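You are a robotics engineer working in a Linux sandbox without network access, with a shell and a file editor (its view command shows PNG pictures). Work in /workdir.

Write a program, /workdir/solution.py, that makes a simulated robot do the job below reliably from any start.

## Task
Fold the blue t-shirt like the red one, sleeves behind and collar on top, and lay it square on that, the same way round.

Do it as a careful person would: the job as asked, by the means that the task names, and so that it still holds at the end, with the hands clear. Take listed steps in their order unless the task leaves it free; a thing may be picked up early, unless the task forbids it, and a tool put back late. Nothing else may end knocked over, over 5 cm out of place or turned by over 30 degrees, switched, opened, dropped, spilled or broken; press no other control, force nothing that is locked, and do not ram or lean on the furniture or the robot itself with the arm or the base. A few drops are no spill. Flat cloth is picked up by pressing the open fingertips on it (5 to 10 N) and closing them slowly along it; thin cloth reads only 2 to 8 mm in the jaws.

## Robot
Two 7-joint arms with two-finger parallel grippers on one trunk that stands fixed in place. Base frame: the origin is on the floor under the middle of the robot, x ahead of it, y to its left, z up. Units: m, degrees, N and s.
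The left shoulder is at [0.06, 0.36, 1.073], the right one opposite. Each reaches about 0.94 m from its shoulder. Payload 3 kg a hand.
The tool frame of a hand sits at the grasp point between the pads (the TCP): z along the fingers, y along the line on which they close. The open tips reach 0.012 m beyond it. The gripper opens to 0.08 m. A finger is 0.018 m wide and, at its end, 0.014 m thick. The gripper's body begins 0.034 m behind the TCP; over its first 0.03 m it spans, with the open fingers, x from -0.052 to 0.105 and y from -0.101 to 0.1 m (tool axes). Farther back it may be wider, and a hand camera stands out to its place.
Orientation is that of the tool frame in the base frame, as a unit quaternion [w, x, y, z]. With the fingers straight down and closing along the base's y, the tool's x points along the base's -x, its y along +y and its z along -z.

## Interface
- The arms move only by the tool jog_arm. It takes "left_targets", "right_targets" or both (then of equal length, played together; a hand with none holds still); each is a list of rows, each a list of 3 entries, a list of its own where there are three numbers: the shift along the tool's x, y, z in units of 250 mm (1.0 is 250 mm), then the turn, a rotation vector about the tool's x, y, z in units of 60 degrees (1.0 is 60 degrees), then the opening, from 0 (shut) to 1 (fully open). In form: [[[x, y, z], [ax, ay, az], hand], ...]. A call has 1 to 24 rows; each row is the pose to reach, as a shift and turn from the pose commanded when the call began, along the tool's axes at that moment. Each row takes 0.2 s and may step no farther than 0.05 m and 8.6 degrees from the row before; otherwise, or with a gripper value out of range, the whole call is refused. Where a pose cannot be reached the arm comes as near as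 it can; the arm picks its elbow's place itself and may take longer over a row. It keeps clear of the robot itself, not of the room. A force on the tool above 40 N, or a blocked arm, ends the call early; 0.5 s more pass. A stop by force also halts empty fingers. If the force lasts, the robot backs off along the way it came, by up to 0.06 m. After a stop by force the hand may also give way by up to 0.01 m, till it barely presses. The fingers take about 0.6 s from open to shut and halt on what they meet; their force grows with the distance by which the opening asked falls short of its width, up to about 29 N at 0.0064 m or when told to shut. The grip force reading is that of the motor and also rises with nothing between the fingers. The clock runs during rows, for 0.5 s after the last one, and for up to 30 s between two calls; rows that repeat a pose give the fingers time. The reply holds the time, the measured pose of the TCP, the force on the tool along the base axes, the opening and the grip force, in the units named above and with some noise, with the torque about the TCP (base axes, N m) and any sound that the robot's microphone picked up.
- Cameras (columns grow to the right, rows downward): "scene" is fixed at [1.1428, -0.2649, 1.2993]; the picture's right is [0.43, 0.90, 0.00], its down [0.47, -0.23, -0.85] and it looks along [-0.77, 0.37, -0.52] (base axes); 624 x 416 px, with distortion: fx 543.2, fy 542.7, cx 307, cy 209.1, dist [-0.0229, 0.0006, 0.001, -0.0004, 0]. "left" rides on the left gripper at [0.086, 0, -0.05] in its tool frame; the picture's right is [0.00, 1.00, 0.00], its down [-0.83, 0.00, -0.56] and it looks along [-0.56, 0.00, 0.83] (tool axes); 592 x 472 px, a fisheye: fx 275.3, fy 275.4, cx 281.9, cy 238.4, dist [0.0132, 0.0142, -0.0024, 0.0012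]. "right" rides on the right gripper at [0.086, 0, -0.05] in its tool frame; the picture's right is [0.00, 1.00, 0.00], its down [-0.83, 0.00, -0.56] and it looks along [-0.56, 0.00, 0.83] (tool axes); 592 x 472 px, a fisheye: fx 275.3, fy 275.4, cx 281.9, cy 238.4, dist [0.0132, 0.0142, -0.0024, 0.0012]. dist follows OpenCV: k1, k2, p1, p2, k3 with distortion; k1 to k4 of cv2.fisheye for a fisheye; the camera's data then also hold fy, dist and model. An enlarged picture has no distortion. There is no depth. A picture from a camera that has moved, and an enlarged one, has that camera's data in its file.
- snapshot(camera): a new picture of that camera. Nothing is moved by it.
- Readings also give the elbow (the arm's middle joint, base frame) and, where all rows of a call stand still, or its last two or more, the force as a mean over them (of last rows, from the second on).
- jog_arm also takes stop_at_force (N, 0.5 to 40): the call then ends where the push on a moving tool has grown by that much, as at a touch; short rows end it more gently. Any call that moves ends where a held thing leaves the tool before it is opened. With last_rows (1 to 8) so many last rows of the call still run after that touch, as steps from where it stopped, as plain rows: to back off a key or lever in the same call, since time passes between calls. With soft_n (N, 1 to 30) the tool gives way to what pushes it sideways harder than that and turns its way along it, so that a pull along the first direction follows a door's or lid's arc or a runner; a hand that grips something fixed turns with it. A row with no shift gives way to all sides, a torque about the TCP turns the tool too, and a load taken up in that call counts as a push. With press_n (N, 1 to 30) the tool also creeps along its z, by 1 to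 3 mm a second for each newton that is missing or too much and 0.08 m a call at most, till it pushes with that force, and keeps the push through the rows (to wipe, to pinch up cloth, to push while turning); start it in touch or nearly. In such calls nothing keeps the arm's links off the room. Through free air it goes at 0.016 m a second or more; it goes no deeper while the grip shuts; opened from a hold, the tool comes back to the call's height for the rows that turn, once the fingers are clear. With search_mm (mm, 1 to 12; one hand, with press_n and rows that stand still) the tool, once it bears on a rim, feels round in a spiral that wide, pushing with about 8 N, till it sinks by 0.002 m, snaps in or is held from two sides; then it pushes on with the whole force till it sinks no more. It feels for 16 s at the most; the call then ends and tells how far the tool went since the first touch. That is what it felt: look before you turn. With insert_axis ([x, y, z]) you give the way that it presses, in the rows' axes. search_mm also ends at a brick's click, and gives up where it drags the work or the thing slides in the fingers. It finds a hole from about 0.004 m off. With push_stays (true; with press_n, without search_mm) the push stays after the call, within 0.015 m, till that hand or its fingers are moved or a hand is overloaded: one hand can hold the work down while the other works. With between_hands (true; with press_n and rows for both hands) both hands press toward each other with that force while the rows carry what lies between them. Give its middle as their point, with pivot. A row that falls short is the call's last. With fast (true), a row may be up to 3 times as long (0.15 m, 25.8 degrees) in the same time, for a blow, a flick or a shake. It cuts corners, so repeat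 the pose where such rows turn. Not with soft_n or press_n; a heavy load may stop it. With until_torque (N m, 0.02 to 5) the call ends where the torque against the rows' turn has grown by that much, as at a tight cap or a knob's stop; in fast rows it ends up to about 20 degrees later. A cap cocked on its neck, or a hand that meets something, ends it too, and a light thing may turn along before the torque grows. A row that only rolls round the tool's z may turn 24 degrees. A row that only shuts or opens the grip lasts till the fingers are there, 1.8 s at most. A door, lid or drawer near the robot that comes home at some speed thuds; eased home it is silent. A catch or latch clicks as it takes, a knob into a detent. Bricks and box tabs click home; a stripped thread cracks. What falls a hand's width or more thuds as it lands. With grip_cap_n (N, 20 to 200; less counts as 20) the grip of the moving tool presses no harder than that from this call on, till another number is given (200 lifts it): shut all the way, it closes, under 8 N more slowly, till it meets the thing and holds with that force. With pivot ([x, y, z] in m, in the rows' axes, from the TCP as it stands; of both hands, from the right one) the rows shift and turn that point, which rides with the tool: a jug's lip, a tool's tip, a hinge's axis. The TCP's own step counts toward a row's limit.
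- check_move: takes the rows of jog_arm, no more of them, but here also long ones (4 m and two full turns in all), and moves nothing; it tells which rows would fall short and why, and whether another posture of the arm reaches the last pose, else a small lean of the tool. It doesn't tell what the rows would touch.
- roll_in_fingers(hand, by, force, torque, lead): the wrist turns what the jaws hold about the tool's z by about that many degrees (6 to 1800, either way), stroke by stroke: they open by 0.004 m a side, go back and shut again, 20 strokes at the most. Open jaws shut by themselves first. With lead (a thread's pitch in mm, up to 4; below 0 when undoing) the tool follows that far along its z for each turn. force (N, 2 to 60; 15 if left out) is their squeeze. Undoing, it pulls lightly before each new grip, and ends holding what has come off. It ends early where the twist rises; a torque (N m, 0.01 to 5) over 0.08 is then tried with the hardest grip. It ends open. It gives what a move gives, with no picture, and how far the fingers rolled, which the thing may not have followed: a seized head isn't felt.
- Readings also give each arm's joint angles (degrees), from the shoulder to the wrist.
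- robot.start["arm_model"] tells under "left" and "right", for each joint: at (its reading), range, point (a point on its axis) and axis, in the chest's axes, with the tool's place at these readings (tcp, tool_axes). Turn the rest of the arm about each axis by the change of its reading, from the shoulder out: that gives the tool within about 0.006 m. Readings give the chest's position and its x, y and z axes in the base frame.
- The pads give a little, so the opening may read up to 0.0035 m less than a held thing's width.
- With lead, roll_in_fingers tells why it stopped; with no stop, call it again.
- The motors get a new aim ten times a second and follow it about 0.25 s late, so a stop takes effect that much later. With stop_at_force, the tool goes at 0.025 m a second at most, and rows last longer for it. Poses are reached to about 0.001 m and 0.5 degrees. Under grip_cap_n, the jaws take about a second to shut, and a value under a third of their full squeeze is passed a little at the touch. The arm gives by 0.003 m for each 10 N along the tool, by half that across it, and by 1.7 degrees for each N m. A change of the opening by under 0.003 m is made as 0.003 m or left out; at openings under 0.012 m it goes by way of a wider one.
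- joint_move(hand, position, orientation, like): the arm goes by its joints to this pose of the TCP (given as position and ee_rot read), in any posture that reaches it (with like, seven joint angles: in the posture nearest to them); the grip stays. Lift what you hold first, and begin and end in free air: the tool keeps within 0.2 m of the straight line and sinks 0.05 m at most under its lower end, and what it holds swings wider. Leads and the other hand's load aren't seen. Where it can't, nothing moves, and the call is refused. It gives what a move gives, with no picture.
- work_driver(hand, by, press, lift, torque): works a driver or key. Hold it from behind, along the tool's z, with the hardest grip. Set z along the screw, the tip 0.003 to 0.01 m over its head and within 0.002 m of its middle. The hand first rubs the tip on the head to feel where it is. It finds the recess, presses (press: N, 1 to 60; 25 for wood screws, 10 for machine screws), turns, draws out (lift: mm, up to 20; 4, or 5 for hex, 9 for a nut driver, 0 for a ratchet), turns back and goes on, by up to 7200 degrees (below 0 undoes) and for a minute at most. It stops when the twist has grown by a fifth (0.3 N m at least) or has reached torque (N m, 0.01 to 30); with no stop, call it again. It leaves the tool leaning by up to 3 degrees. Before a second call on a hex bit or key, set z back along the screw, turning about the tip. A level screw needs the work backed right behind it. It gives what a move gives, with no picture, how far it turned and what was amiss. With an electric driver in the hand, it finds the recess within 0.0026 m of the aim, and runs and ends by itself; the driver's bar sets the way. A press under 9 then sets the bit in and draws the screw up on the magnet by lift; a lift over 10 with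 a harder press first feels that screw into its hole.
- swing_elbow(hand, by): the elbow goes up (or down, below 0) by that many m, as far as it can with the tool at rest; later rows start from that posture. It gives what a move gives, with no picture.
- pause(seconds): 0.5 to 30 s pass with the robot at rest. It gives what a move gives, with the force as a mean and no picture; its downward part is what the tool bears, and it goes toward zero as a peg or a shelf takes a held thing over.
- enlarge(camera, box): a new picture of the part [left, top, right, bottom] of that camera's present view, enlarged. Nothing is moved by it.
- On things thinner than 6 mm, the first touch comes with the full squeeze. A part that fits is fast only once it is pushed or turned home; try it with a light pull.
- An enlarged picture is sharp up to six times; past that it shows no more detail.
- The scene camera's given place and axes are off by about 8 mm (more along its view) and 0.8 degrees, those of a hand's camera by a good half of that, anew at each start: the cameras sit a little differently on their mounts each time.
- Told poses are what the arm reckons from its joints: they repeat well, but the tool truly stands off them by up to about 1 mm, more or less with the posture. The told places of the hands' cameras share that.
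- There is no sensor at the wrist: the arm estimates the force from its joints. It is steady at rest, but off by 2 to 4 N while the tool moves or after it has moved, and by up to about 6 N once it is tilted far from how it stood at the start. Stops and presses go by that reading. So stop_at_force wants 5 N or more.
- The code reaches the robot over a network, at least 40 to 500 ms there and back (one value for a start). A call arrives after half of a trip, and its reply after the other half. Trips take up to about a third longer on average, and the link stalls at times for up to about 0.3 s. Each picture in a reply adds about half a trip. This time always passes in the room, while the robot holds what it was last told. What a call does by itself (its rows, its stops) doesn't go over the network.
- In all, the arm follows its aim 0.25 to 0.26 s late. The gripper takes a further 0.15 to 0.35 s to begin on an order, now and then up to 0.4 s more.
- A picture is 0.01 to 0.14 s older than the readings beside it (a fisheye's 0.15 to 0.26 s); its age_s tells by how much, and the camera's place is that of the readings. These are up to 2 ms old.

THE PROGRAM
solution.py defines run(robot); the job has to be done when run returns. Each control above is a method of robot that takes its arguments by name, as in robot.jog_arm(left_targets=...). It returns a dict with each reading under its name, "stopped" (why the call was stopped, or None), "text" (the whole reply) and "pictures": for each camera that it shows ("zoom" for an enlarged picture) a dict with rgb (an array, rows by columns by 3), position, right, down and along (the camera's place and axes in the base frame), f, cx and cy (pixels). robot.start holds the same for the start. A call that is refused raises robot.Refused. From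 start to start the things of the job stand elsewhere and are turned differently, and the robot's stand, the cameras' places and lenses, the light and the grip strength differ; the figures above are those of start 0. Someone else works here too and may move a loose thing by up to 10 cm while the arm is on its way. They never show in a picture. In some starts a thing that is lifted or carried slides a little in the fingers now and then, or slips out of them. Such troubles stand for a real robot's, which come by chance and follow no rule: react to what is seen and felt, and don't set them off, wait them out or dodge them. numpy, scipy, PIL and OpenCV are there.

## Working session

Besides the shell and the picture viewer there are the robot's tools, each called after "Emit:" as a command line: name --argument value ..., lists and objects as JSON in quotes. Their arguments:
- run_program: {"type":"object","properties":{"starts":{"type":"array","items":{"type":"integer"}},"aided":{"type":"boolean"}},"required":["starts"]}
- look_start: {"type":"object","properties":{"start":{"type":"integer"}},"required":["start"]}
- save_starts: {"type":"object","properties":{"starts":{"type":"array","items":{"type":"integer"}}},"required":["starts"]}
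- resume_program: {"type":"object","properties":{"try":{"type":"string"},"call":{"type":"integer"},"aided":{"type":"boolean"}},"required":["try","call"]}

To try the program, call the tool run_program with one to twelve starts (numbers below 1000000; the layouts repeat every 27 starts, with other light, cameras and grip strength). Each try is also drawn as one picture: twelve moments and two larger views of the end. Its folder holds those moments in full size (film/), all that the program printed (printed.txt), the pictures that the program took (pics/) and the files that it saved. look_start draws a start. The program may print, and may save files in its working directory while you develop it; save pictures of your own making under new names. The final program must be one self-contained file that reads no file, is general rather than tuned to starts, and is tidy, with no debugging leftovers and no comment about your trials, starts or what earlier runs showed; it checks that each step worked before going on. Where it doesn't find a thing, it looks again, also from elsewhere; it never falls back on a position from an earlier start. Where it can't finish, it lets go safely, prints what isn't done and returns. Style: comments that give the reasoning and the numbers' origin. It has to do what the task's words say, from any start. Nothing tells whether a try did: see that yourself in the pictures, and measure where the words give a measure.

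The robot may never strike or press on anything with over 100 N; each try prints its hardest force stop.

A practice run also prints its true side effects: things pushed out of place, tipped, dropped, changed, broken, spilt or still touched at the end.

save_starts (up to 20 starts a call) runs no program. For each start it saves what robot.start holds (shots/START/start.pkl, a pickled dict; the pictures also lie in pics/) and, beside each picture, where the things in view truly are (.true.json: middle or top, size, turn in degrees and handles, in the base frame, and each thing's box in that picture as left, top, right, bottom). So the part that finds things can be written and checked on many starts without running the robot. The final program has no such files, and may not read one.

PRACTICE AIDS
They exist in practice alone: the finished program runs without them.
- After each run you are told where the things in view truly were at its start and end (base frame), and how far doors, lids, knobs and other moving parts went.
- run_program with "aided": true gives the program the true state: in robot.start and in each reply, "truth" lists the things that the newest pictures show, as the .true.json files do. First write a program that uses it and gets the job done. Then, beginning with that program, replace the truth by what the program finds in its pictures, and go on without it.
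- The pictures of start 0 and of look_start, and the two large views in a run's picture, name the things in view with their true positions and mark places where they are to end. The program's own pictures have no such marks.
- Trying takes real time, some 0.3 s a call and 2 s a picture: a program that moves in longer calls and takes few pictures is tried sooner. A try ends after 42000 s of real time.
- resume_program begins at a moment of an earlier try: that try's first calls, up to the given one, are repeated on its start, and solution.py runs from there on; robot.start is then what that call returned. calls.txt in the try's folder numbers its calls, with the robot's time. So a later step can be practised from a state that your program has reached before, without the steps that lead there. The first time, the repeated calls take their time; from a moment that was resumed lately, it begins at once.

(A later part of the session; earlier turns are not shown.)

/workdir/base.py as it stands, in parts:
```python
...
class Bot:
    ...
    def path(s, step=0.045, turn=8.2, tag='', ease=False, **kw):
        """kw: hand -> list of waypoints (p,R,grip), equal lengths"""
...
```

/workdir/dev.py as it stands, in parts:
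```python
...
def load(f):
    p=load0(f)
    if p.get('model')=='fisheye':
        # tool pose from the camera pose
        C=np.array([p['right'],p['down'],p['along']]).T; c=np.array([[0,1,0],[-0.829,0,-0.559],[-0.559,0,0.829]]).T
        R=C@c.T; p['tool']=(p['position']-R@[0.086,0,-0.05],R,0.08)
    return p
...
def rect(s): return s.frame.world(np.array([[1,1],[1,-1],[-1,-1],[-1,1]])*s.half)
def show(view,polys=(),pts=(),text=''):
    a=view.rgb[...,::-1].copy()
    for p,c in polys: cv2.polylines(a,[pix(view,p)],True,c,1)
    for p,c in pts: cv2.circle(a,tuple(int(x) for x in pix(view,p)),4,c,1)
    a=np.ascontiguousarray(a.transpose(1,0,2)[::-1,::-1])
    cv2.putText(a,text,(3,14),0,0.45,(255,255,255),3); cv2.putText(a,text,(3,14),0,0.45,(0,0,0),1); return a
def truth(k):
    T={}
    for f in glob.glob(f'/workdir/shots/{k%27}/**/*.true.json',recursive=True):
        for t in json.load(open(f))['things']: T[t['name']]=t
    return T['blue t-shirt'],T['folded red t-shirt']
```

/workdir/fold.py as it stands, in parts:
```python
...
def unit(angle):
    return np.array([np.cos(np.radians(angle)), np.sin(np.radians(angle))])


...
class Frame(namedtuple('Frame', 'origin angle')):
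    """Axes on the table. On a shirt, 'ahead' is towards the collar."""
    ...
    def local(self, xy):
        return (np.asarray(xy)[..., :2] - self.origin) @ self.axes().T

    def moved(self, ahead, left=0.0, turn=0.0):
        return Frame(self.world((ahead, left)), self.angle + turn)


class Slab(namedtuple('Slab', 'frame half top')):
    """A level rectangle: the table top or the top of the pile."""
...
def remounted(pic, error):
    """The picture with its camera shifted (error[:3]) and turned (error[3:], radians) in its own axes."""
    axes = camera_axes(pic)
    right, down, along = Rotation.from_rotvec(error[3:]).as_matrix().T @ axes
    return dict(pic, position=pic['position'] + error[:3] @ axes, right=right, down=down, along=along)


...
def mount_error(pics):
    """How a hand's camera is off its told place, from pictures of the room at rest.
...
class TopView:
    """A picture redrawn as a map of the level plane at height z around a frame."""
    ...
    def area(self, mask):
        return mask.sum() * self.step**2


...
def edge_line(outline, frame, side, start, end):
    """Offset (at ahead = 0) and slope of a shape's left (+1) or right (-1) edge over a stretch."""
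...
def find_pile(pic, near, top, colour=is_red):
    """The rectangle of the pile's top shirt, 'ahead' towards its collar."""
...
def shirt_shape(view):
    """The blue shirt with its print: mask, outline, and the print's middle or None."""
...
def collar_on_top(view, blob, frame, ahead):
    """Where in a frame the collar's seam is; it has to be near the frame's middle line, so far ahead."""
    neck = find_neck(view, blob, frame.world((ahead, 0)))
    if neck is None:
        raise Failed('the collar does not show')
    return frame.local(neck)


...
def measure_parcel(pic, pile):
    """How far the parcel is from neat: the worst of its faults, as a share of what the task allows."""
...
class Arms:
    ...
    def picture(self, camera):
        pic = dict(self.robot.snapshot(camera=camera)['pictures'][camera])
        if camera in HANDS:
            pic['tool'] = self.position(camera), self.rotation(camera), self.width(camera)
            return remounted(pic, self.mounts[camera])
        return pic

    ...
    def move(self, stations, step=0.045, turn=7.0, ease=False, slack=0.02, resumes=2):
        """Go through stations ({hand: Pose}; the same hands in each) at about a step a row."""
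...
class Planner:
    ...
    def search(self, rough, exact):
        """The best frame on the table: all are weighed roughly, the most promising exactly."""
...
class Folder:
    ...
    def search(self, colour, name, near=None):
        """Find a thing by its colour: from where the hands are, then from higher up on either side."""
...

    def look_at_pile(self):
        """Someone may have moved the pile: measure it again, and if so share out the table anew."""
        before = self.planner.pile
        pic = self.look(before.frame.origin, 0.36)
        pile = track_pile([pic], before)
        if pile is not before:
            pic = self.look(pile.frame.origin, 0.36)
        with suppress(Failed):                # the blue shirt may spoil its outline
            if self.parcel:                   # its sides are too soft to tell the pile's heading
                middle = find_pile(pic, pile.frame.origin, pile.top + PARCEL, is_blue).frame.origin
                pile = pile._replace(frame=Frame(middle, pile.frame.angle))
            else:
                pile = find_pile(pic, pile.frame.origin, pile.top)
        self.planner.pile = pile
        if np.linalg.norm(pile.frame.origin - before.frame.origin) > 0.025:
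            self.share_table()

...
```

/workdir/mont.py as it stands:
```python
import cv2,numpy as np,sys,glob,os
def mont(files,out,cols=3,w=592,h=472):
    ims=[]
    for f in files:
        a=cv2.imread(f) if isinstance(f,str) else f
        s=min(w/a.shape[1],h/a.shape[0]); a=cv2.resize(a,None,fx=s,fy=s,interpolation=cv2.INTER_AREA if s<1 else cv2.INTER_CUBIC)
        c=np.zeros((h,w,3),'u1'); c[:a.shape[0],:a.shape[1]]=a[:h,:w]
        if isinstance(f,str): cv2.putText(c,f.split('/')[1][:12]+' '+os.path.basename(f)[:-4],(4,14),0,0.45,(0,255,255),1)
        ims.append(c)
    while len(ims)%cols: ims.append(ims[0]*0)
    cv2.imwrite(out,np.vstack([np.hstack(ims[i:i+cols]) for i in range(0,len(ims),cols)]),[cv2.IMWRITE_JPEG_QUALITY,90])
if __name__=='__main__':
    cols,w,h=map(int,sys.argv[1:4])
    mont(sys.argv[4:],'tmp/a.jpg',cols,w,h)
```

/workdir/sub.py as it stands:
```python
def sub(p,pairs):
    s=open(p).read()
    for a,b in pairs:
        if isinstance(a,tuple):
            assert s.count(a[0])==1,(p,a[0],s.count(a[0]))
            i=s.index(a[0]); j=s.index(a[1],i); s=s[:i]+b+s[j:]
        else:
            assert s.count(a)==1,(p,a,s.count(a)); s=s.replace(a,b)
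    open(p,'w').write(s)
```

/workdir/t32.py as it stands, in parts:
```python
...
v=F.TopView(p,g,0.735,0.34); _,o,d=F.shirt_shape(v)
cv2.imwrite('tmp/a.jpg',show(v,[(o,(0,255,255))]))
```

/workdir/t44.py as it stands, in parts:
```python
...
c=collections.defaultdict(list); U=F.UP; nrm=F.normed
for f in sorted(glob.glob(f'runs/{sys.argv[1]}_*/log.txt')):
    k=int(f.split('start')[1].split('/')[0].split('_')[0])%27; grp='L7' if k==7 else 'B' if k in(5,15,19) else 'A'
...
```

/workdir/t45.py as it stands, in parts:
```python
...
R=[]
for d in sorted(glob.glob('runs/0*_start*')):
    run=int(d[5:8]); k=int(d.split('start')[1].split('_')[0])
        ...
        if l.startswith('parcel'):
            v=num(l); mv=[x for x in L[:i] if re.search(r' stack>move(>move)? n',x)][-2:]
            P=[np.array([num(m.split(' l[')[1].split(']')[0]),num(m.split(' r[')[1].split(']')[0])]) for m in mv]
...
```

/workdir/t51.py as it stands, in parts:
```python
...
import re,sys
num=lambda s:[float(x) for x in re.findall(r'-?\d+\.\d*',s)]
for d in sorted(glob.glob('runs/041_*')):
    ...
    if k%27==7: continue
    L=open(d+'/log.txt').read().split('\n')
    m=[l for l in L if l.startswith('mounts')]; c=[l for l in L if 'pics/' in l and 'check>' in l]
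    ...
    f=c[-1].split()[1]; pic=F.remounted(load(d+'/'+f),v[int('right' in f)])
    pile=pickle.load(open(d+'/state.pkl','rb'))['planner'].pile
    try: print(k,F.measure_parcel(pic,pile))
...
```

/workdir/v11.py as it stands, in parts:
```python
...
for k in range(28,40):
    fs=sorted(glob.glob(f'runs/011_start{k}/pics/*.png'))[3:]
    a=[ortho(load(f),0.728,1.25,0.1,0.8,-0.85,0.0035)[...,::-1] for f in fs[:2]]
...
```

View /workdir/runs/042_start820/film.png

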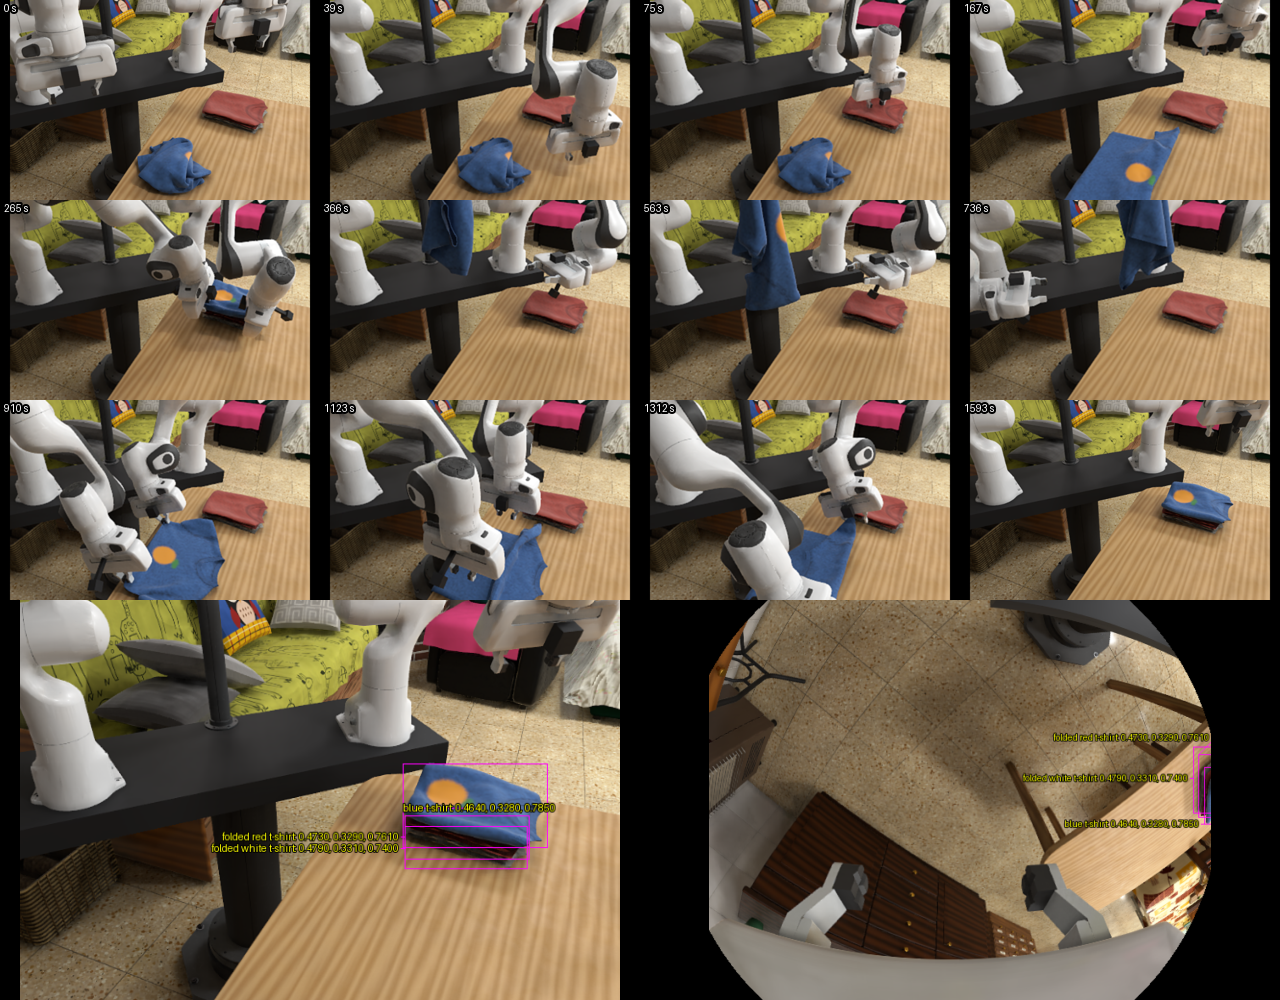

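```bash
cd /workdir && cat > t52.py <<'EOF'
from dev import *
import sys
d=sys.argv[1]
C=[l.split() for l in open(d+'/calls.txt')]
pics=sorted(glob.glob(d+'/pics/*.png'))
print(pics[:6])
snaps=[i for i,c in enumerate(C) if c[3]=='snapshot']
off=len(pics)-len(snaps); ims=[]
for n,i in enumerate(snaps):
    if C[i-1][3]=='pause' and (i+1>=len(C) or C[i+1][3]!='snapshot'):
        a=cv2.imread(pics[n+off])[36:436,90:490].copy(); cv2.putText(a,os.path.basename(pics[n+off])+' c'+C[i][0],(3,18),0,0.6,(0,255,255),2); ims.append(a)
print(len(ims)); mont.mont(ims,'tmp/a.jpg',8,250,250)
EOF
python3 t52.py runs/042_start820
```

```text
['runs/042_start820/pics/000_left.png', 'runs/042_start820/pics/000_right.png', 'runs/042_start820/pics/000_scene.png', 'runs/042_start820/pics/001_scene.png', 'runs/042_start820/pics/002_left.png', 'runs/042_start820/pics/003_right.png']
35
```

View /workdir/tmp/a.jpg

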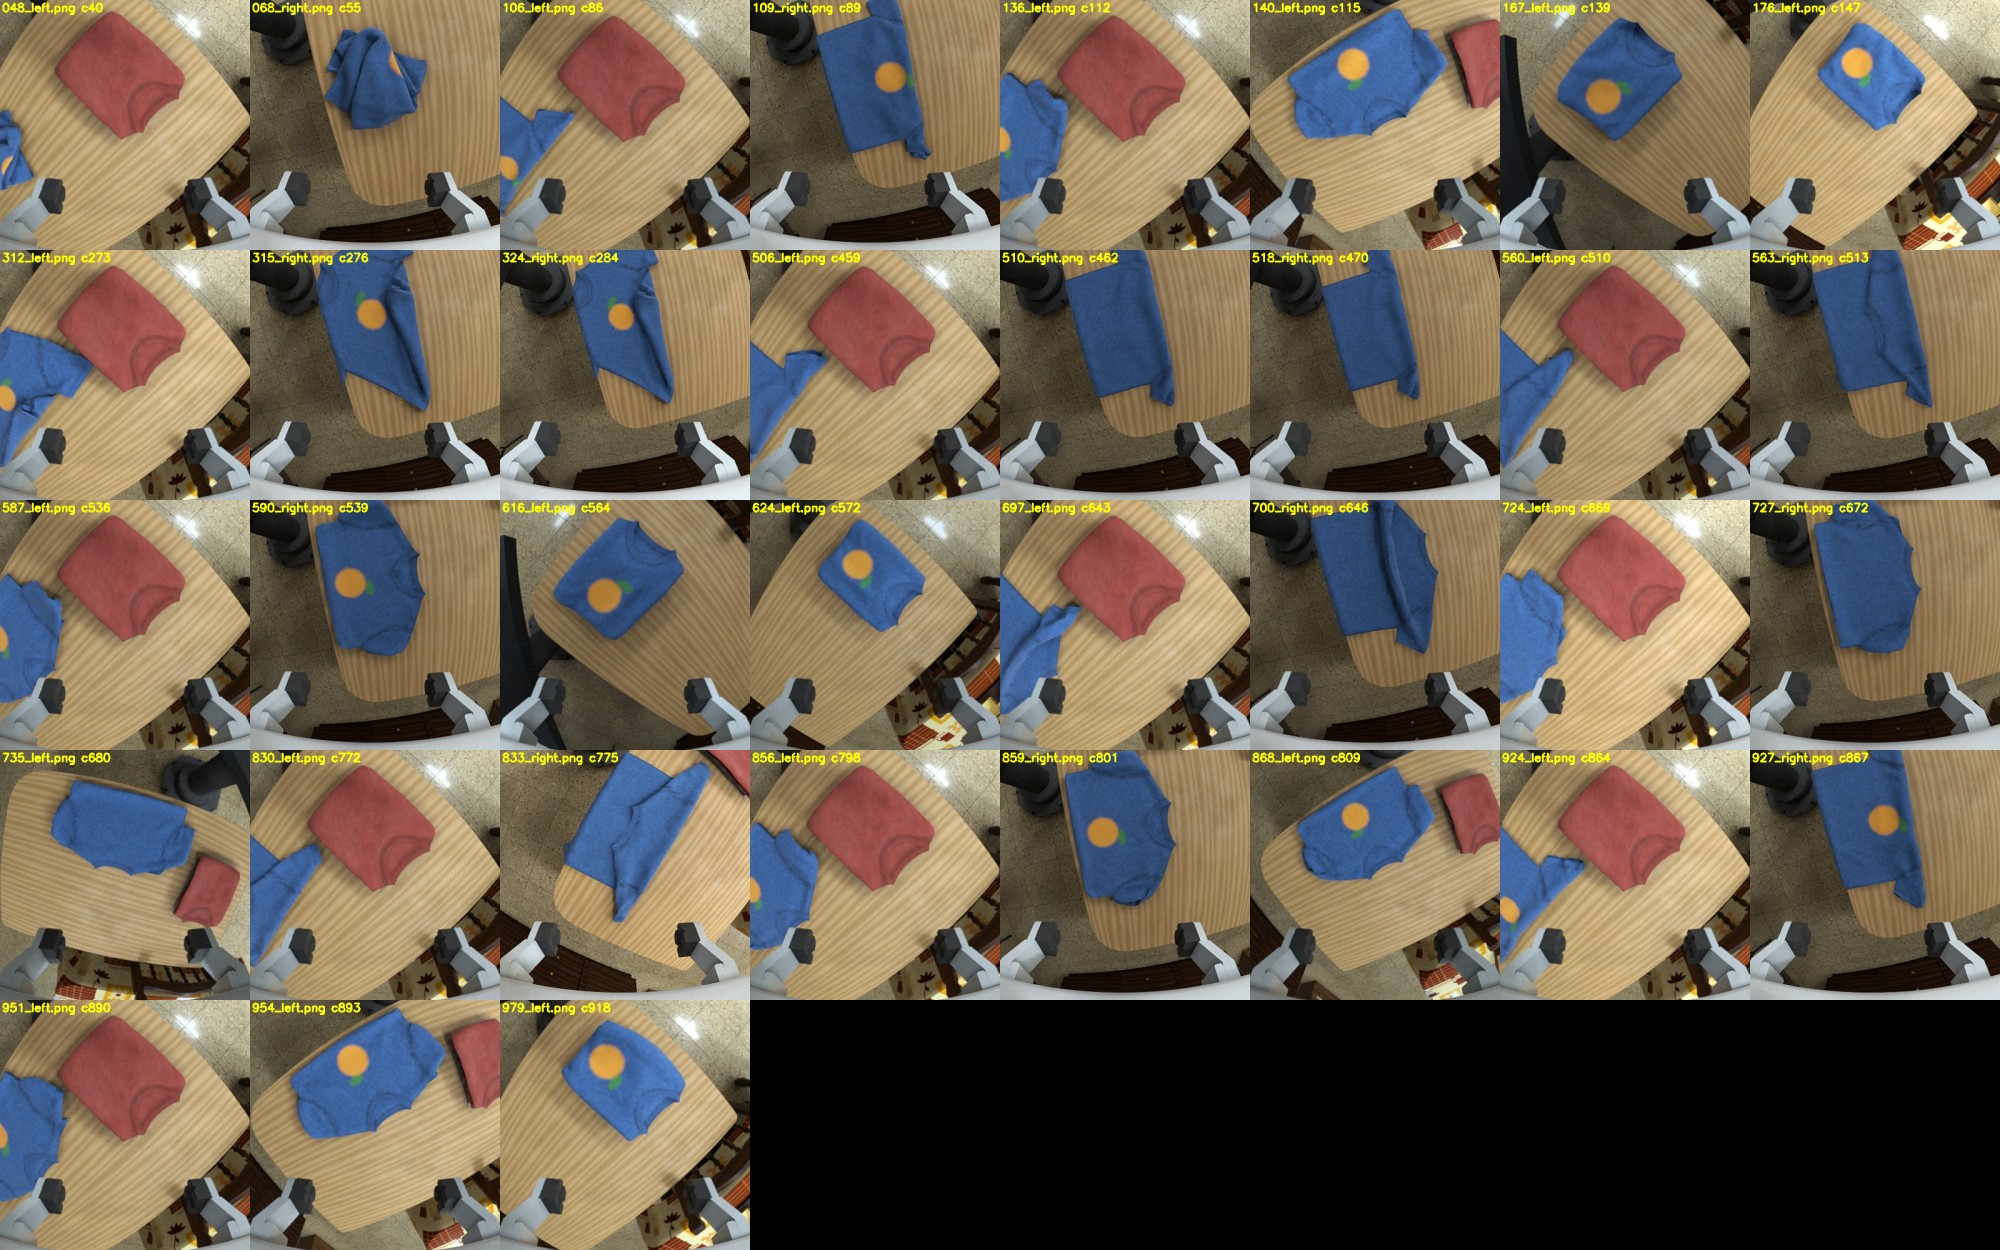

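```bash
cd /workdir && cat > t53.py <<'EOF'
from dev import *
d='runs/042_start820/pics/'
P=sorted(glob.glob(d+'*.png'))
cal=[load(f) for f in P[6:16] if 'left' in f]; print([os.path.basename(f) for f in P[6:16]])
m=F.mount_error(cal); print(m)
L=lambda f:F.remounted(load(d+f),m)
ims=[]
for a,b in(('136_left.png','167_left.png'),('587_left.png','616_left.png'),('951_left.png','979_left.png')):
    pile=F.find_pile(L(a),np.array([0.473,0.329]),0.7665); print(pile)
    print(F.measure_parcel(L(b),pile))
    v=F.TopView(L(b),pile.frame,pile.top+0.02,0.2); o=F.shirt_shape(v)[1]; r=pile.frame.local(o); print((r.min(0)+pile.half).round(3),(r.max(0)-pile.half).round(3),np.round(cv2.minAreaRect(r.astype('f4'))[1],3),cv2.minAreaRect(r.astype('f4'))[2])
    ims.append(show(v,[(rect(pile),(0,255,255))],text=b))
v=F.TopView(L(a),pile.frame,pile.top-0.015,0.2); ims.append(show(v,[(rect(pile),(0,255,255))],text=a))
mont.mont(ims,'tmp/a.jpg',4,400,400)
print(truth(820)[1])
S=pickle.load(open('runs/041_start793/snaps.pkl','rb')); print(S[-1][0],[t for t in S[-1][2]['truth'] if 'shirt' in t['name']])
EOF
python3 t53.py
```

```text
['004_scene.png', '005_left.png', '006_right.png', '009_left.png', '010_right.png', '014_left.png', '015_right.png', '018_left.png', '019_right.png', '023_left.png']
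[-0.00422472 -0.00179159 -0.004594    0.00233215  0.00171644 -0.00660976]
Slab(frame=Frame(origin=array([0.47157591, 0.32712762]), angle=np.float64(42.102640098168905)), half=array([0.11293356, 0.09115683]), top=0.7665)
The parcel is off by 0.017 at its edges, 0.025 in size and 0.006 at the collar; it sticks out by 0.006 and fills 89% of its rectangle.
1.005315103530895
[-0.017  0.   ] [0.008 0.009] [0.249 0.191] 0.861524224281311
Slab(frame=Frame(origin=array([0.47194274, 0.32751695]), angle=np.float64(42.253806057628765)), half=array([0.11358316, 0.09125866]), top=0.7665)
The parcel is off by 0.017 at its edges, 0.031 in size and 0.008 at the collar; it sticks out by 0.007 and fills 89% of its rectangle.
1.2333470058441298
[-0.017  0.001] [0.013 0.008] [0.189 0.258] 90.0
Slab(frame=Frame(origin=array([0.47166834, 0.32726489]), angle=np.float64(42.21661933470972)), half=array([0.11307634, 0.09116396]), top=0.7665)
The parcel is off by 0.013 at its edges, 0.014 in size and 0.004 at the collar; it sticks out by 0.006 and fills 89% of its rectangle.
0.5538924694061387
[-0.004  0.001] [0.01  0.013] [0.239 0.194] 0.5562533736228943
{'name': 'folded red t-shirt', 'centre': [0.473, 0.329, 0.761], 'size': [0.189, 0.229, 0.021], 'yaw': -49.0, 'tilt': 0, 'foot_top_z': [0.751, 0.772], 'box': [232, -8, 465, 220]}
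pics/169_left.png [{'name': 'blue t-shirt', 'centre': [0.456, 0.327, 0.782], 'corners': [[0.317, 0.325, 0.777], [0.453, 0.191, 0.789], [0.607, 0.336, 0.787], [0.477, 0.47, 0.781]], 'top_z': 0.8, 'own_corners': [[0.49, 0.391, 0.773], [0.541, 0.37, 0.773], [0.474, 0.357, 0.779], [0.493, 0.318, 0.772]], 'lies_open': 0.31, 'neck': [0.544, 0.412, 0.773]}, {'name': 'folded red t-shirt', 'centre': [0.473, 0.329, 0.761], 'size': [0.189, 0.229, 0.021], 'yaw': -49.0, 'tilt': 0, 'foot_top_z': [0.751, 0.772]}, {'name': 'folded white t-shirt', 'centre': [0.479, 0.331, 0.74], 'size': [0.189, 0.229, 0.021], 'yaw': -50.0, 'tilt': 0, 'foot_top_z': [0.728, 0.752]}]
```

View /workdir/tmp/a.jpg

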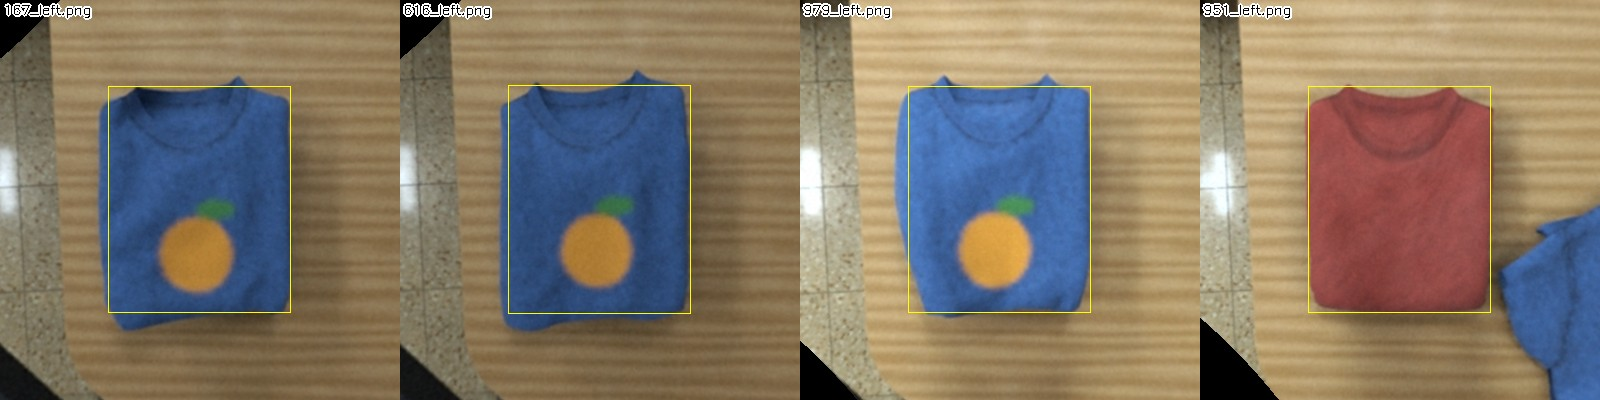

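```bash
cd /workdir && cat > t54.py <<'EOF'
from dev import *
import re,sys
num=lambda s:[float(x) for x in re.findall(r'-?\d+\.\d*',s)]
R=[]
for d in sorted(glob.glob('runs/0*_start*')):
    run=int(d[5:8]); k=int(d.split('start')[1].split('_')[0])
    if run<26 or not os.path.exists(d+'/log.txt'): continue
    L=open(d+'/log.txt').read().split('\n')
    m=[l for l in L if l.startswith('mounts')]; c=[i for i,l in enumerate(L) if 'pics/' in l and 'check>' in l]
    if not m or not c or k==802: continue
    v=np.array(num(m[0])).reshape(2,6); v[:,:3]/=1000; v[:,3:]=np.radians(v[:,3:])
    G=lambda l:F.remounted(load(d+'/'+l.split()[1]),v[int('right' in l.split()[1])])
    i=c[0]; pic=G(L[i])
    try:
        pl=pickle.load(open(d+'/state.pkl','rb'))['planner']
        pp=G([l for l in L[:i] if 'pics/' in l and 'look_at_pile' in l][-1])
        S=[s for s in pickle.load(open(d+'/snaps.pkl','rb')) if s[0]==L[i].split()[1]][0][2]['truth']
        T={t['name']:t for t in S}; cs=np.array(T['blue t-shirt']['corners'])[:,:2]; tsz=sorted(np.linalg.norm(cs[1:3]-cs[:2],axis=1))
        pile=F.find_pile(pp,np.array(T['blue t-shirt']['centre']),pl.pile.top)
        mv=[x for x in L[:i] if re.search(r' stack>move(>move)? n',x)][-2:]
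        P=[np.array([num(m.split(' l[')[1].split(']')[0]),num(m.split(' r[')[1].split(']')[0])]) for m in mv]
        W=[float(x) for x in re.findall(r' w(\S+)',mv[-1])]
        side=int(np.sign((P[1]-P[0]).mean(0)[:2]@F.unit(pile.frame.angle+90))); col=int(pile.frame.local(P[1])[:,0].argmax())
        view=F.TopView(pic,pile.frame,pile.top+0.02,0.3); blob,o,disc=F.shirt_shape(view); neck=F.collar_on_top(view,blob,pile.frame,pile.half[0]-0.07); disc=pile.frame.local(disc)
        fs=F.edge_line(o,pile.frame.moved(0,0,90),1,-0.06,0.06)[1]
        h=F.edge_line(o,pile.frame,side,-0.08,0.08); f=F.edge_line(o,pile.frame,-side,-0.08,0.08); r=pile.frame.local(o); sz=np.ptp(r,axis=0)
        R.append([run,k,k%27,side,col,1e3*side*disc[1],1e3*side*neck[1],side*np.degrees((neck[1]-disc[1])/0.104),side*np.degrees(fs),1e3*side*h[0],side*np.degrees(h[1]),-1e3*side*f[0],side*np.degrees(f[1]),1e3*sz[0],1e3*tsz[1],1e3*sz[1],1e3*tsz[0],2e3*pile.half[0],2e3*pile.half[1],1e3*(P[1][col,2]-P[1][1-col,2]),1e3*W[col],1e3*W[1-col]])
    except Exception as e: print(d,repr(e))
R=np.array(R); np.save('tmp/R2.npy',R)
print('run start lay side colhand| disc neck axis foldslope | held hslope far fslope | len tlen wid twid | pilelen pilewid | dz wcol wfold')
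for r in R[np.lexsort((R[:,0],R[:,2]))]: print(*[f'{x:3.0f}' for x in r[:5]],*[f'{x:5.1f}' if abs(x)<50 else f'{x:4.0f}' for x in r[5:]])
np.set_printoptions(suppress=True,linewidth=200); print(R[:,5:].mean(0).round(1)); print(R[:,5:].std(0).round(1))
EOF
python3 t54.py
```

```text
Traceback (most recent call last):
  File "/workdir/t54.py", line 13, in <module>
    i=c[0]; pic=G(L[i])
                ~^^^^^^
  File "/workdir/t54.py", line 12, in <lambda>
    G=lambda l:F.remounted(load(d+'/'+l.split()[1]),v[int('right' in l.split()[1])])
                           ~~~~^^^^^^^^^^^^^^^^^^^^
  File "/workdir/dev.py", line 9, in load
    p=load0(f)
  File "/workdir/lib0.py", line 29, in load
    p=json.load(open(fn+'.json'))
                ~~~~^^^^^^^^^^^^
FileNotFoundError: [Errno 2] No such file or directory: 'runs/026_start330/pics/261_right.json'
```

```bash
cd /workdir && python3 - <<'EOF'
from sub import sub
sub('t54.py',[("    i=c[0]; pic=G(L[i])\n    try:\n","    i=c[0]\n    if not os.path.exists(d+'/'+L[i].split()[1]): continue\n    try:\n        pic=G(L[i])\n")])
EOF
python3 t54.py; df -h /workdir | tail -1
```

```text
run start lay side colhand| disc neck axis foldslope | held hslope far fslope | len tlen wid twid | pilelen pilewid | dz wcol wfold
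 39 756   0   1   0   0.4   0.0  -0.2  -3.6   92   2.3   87  -3.7  231  201  185  189  229  184   4.0   7.7   7.7
 39 757   1   1   0  -0.5  -2.0  -0.8  -5.0   90   0.6   88  -0.0  233  205  179  176  229  184   5.0   7.8   6.7
 39 758   2   1   0   0.7  -1.0  -0.9  -4.1   93   0.0   84   1.0  237  213  179  180  229  185   0.0   8.3   7.5
 39 759   3   1   0  -4.4  -4.0   0.2  -3.1   90   0.0   89  -0.9  242  212  180  174  227  183   1.0   7.6   7.4
 41 787   4   1   0  -0.9  -5.0  -2.3  -2.7   91  -1.0   80  -0.7  237  220  174  156  229  184   0.0   7.1   8.0
 29 437   5   1   0  -4.9 -12.0  -3.9 -10.7   91   2.7   86  -3.1  252  226  182  169  228  183   7.0   4.2   8.1
 30 545   5   1   0  -3.6  -8.0  -2.4  -6.4   91   1.4   86  -2.0  239  211  180  184  227  182   8.0   6.1   5.9
 38 680   5   1   1  -2.8  -6.0  -1.8  -7.6   90   0.8   83   1.3  242  226  175  166  226  182   4.0   7.7   7.5
 38 707   5   1   1   0.4  -6.0  -3.5  -7.8   93   1.4   82  -5.7  238  212  182  179  227  183   6.0   7.6   8.0
 39 734   5   1   1  -2.0 -14.0  -6.6   2.4   89  -0.5   96  -4.5  238  197  191  187  226  183   4.0   7.2   4.9
 41 788   5   1   1  -3.6  -7.0  -1.9  -6.7   92   0.0   79   2.0  238  215  175  169  227  183   4.0   5.9   5.7
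 41 815   5   1   1  -1.2  -8.0  -3.7  -7.2   90   0.0   88   1.0  242  216  179  174  227  183   6.0   6.8   8.2
 29 439   7   1   0  -0.8 -13.0  -6.7  -8.0   90  -2.9   87  -5.4  259  244  186  178  227  183   9.0   5.6   5.0
 29 466   7   1   0   3.9  -3.0  -3.8  -6.1   94  -3.2   91  -8.6  242  219  198  191  228  184   2.0   7.6   6.5
 29 493   7   1   0   5.5   3.0  -1.4  -5.4   95  -3.0   85  -7.2  229  212  195  183  228  183   5.0   6.0   6.8
 30 520   7   1   0   8.2   3.0  -2.9  -4.8  100  -7.2   72  -5.1  228  223  187  171  222  180 -25.0   5.7   5.3
 30 547   7   1   0   9.3  -2.0  -6.2  -9.5  100  -6.7   92 -11.1  250  203  213  201  227  183 -12.0   4.6   7.6
 30 601   7   1   0   2.5   1.0  -0.8  -5.9   93  -1.6   87  -4.8  240  220  189  186  229  184   2.0   6.3   7.3
 30 628   7   1   0   9.6   5.0  -2.5  -2.9  100  -8.6   90  -6.1  229  188  206  181  229  183 -27.0   6.2   7.3
 30 655   7   1   0   8.8  -1.0  -5.4  -7.2  102  -9.3   85  -4.5  239  216  204  183  226  183 -24.0   7.0   7.0
 38 682   7   1   0   2.2  -2.0  -2.3  -6.4   92  -2.2   92  -7.8  229  210  195  197  225  182   4.0   7.1   6.9
 38 709   7   1   0   1.8  -1.0  -1.5  -5.1   93  -1.9   95  -6.1  230  205  195  185  227  183   2.0   8.1   6.4
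 38 736   7   1   0   1.3   0.0  -0.7  -6.1   89  -1.1   86  -3.8  237  216  182  179  228  182   3.0   7.8   7.6
 41 790   7   1   0   2.9  -3.0  -3.2  -6.9   94  -3.8   90  -7.2  245  223  197  189  227  183  -1.0   7.0   7.0
 41 817   7   1   0   2.8   0.0  -1.5   3.6   94  -2.0   96 -10.9  237  187  201  184  226  181   4.0   6.5   4.9
 41 793  10  -1   0  -3.7 -12.0  -4.6  -2.0   86  -1.5  105   1.7  238  212  195  191  225  182   5.0   7.2   8.4
 29 444  12   1   0  -4.5  -4.0   0.3  -2.9   89   0.0   97  -2.9  232  211  189  163  227  183   1.0   7.3   7.6
 39 769  13   1   0  -4.9  -4.0   0.5  -2.9   90   0.7   91  -0.8  233  204  182  154  229  184   6.0   6.5   8.2
 29 447  15   1   0  -5.2  -7.0  -1.0  -3.2   90   2.2   98  -2.4  239  193  192  188  227  183   4.0   6.8   8.7
 38 690  15   1   1  -1.1  -5.0  -2.1  -4.2   90  -0.6   93  -0.8  234  211  185  184  225  181  -1.0   6.7   6.7
 38 717  15   1   1   2.1  -2.0  -2.3  -3.4   91  -0.7   99   3.4  219  215  196  198  205  165   1.0   7.3   7.7
 39 744  15   1   1  -2.1  -6.0  -2.2   0.6   89   0.7   81   0.0  232  215  170  173  227  182  -2.0   7.2   7.4
 39 771  15   1   1   0.3  -9.0  -5.1  -4.1   90  -1.7   87  -0.8  245  208  182  181  227  183  -2.0   7.7   7.3
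 41 798  15   1   1  -0.7  -5.0  -2.4  -5.1   88   0.0   83   1.4  236  205  173  173  227  182   0.0   7.8   8.6
 39 772  16   1   0  -5.4  -5.0   0.2  -2.2   87  -0.5  101  -3.0  237  211  192  170  227  184   0.0   7.0   8.3
 41 799  16   1   0  -0.7   3.0   2.1   1.6   93   0.6   98   1.5  228  208  193  189  227  183   1.0   6.3   7.7
 29 449  17   1   0   2.6   3.0   0.2   0.0   96   0.6   89   0.8  229  208  187  168  226  182  -5.0   6.7   6.5
 29 450  18   1   0  -0.9   2.0   1.6  -1.5   91   0.0   77  -0.6  230  206  170  146  227  184   4.0   7.4   7.0
 29 451  19   1   0  -4.7  -7.0  -1.3  -4.2   93   3.2   87  -2.9  232  215  186  156  228  183   5.0   7.3   6.6
 38 694  19   1   1  -1.7  -5.0  -1.8  -4.5   91  -0.6   88  -1.4  229  200  181  157  226  182  -6.0   7.1   7.3
 39 748  19   1   1  -1.7  -9.0  -4.0  -5.4   91  -1.2   86   0.0  242  217  179  148  228  184  -6.0   8.6   7.7
 39 775  19   1   1  -2.9  -7.0  -2.3  -7.2   93   2.1   88   2.6  239  212  186  158  226  182  -6.0   4.8   7.8
 38 695  20  -1   0  -0.6 -10.0  -5.2  -9.2   91  -0.8   94   0.8  250  208  187  175  227  181   5.0   6.2   7.4
 29 453  21   1   0  -3.8  -2.0   1.0  -1.3   90   0.6   87  -1.4  229  210  180  164  226  183  -6.0   6.2   6.7
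 29 454  22   1   0  -2.3   3.0   2.9  -4.1   91   1.0   90   0.0  233  210  184  157  228  184  -5.0   6.9   6.6
 39 779  23   1   0  -5.1  -3.0   1.1  -3.6   89   1.1   89  -2.9  230  214  181  154  228  184   1.0   7.1   8.1
 29 456  24   1   0  -1.2   0.0   0.7   0.0   90   1.3   99  -2.0  232  185  193  180  226  182   5.0   6.0   6.5
 41 808  25   1   0  -0.5  -5.0  -2.5  -4.3   93   1.7   87  -1.4  240  216  183  174  228  184   5.0   7.6   7.3
 41 809  26   1   0  -3.5  -6.0  -1.4  -3.6   92   0.6   90   1.1  236  204  184  149  226  181  -1.0   7.2   8.4
[ -0.3  -3.8  -1.9  -4.3  91.8  -0.8  88.9  -2.3 236.5 210.6 186.5 174.8 226.6 182.5  -0.1   6.9   7.2]
[ 3.8  4.5  2.2  3.   3.2  2.6  6.3  3.4  7.2 10.2  9.1 13.7  3.3  2.8  7.7  0.9  0.9]
/dev/vda        252G  3.6G   78G   5% /
```

```bash
cd /workdir && cat > t55.py <<'EOF'
"""rectified check pictures of an unaided run, with slopes"""
from dev import *
import sys,io,contextlib
ims=[]
for d in sorted(glob.glob(f'runs/{sys.argv[1]}_*')):
    k=int(d.split('start')[1]); C=[l.split() for l in open(d+'/calls.txt')]
    pics=sorted(glob.glob(d+'/pics/*.png'),key=lambda f:(int(os.path.basename(f).split('_')[0]),f)); snaps=[i for i,c in enumerate(C) if c[3]=='snapshot']; off=len(pics)-len(snaps)
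    cal=[pics[n+off+j] for n,i in enumerate(snaps) if C[i-1][3]=='pause' and i+1<len(C) and C[i+1][3]=='snapshot' for j in(0,1)][:10]
    looks=[pics[n+off] for n,i in enumerate(snaps) if C[i-1][3]=='pause' and (i+1>=len(C) or C[i+1][3]!='snapshot')]
    M={h:F.mount_error([load(f) for f in cal if h in os.path.basename(f)]) for h in F.HANDS}
    L=lambda f:F.remounted(load(f),M['left' if 'left' in os.path.basename(f) else 'right'])
    red=truth(k)[1]; c=np.array(red['centre'][:2]); ang=red['yaw']+90
    for a in sys.argv[2:]:
        v=[float(x) for x in a.split(',')]
        if int(v[0])==k: c=np.array(v[1:3]); ang=v[3]+90
    pile=F.Slab(F.Frame(c,ang),np.array([0.229,0.189])/2,0.7665)
    view=F.TopView(L(looks[-1]),pile.frame,pile.top+0.02,0.2); blob,o,disc=F.shirt_shape(view); r=pile.frame.local(o)
    try:
        neck=F.collar_on_top(view,blob,pile.frame,pile.half[0]-0.07); disc=pile.frame.local(disc); fs=F.edge_line(o,pile.frame.moved(0,0,90),1,-0.06,0.06)[1]
        mr=cv2.minAreaRect(r.astype('f4'))[1]
        print(k,k%27,'edges',(1e3*np.r_[r.min(0)+pile.half,r.max(0)-pile.half]).round(),'size',(1e3*(np.ptp(r,axis=0)-2*pile.half)).round(),'neck',round(1e3*neck[1]),'axis',round(np.degrees((neck[1]-disc[1])/0.104),1),'fold',round(np.degrees(fs),1),'fill',round(view.area(blob)/mr[0]/mr[1],2))
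    except Exception as e: print(k,e)
    ims.append(show(view,[(rect(pile),(0,255,255))],text=str(k)))
mont.mont(ims,'tmp/a.jpg',4,400,400)
EOF
python3 t55.py 042 844,0.785,0.401,-102
```

```text
820 10 edges [-5.  4.  8. 10.] size [13.  6.] neck 5 axis 1.2 fold 5.4 fill 0.9
821 11 edges [-7.  6.  1. -0.] size [ 8. -6.] neck 3 axis 3.7 fold -0.7 fill 0.93
822 12 edges [-3.  8. -0. -2.] size [  3. -10.] neck -1 axis 2.1 fold -1.2 fill 0.92
824 14 edges [-2. -0.  1. -1.] size [ 3. -1.] neck 2 axis 1.7 fold -0.0 fill 0.95
825 15 edges [ 3. 10.  1. -4.] size [ -2. -14.] neck -5 axis -1.1 fold -4.0 fill 0.92
827 17 edges [-1. -6. -1. -0.] size [0. 6.] neck 5 axis 4.2 fold 1.3 fill 0.92
828 18 edges [ 3.  1.  4. -2.] size [ 1. -3.] neck -1 axis 1.4 fold -1.8 fill 0.91
829 19 edges [ 2.  6. -4. -3.] size [-6. -9.] neck 1 axis 2.4 fold -2.6 fill 0.91
831 21 edges [-3.  8. -0.  1.] size [ 3. -7.] neck 1 axis 1.6 fold 2.2 fill 0.93
832 22 edges [ 1.  6.  1. -4.] size [  0. -10.] neck -5 axis 0.8 fold -1.0 fill 0.94
842 5 edges [-2.  4.  1. -3.] size [ 3. -7.] neck -2 axis 0.2 fold 0.0 fill 0.94
844 7 edges [-8. -9.  1.  2.] size [ 8. 11.] neck -4 axis -3.1 fold -10.7 fill 0.86
```

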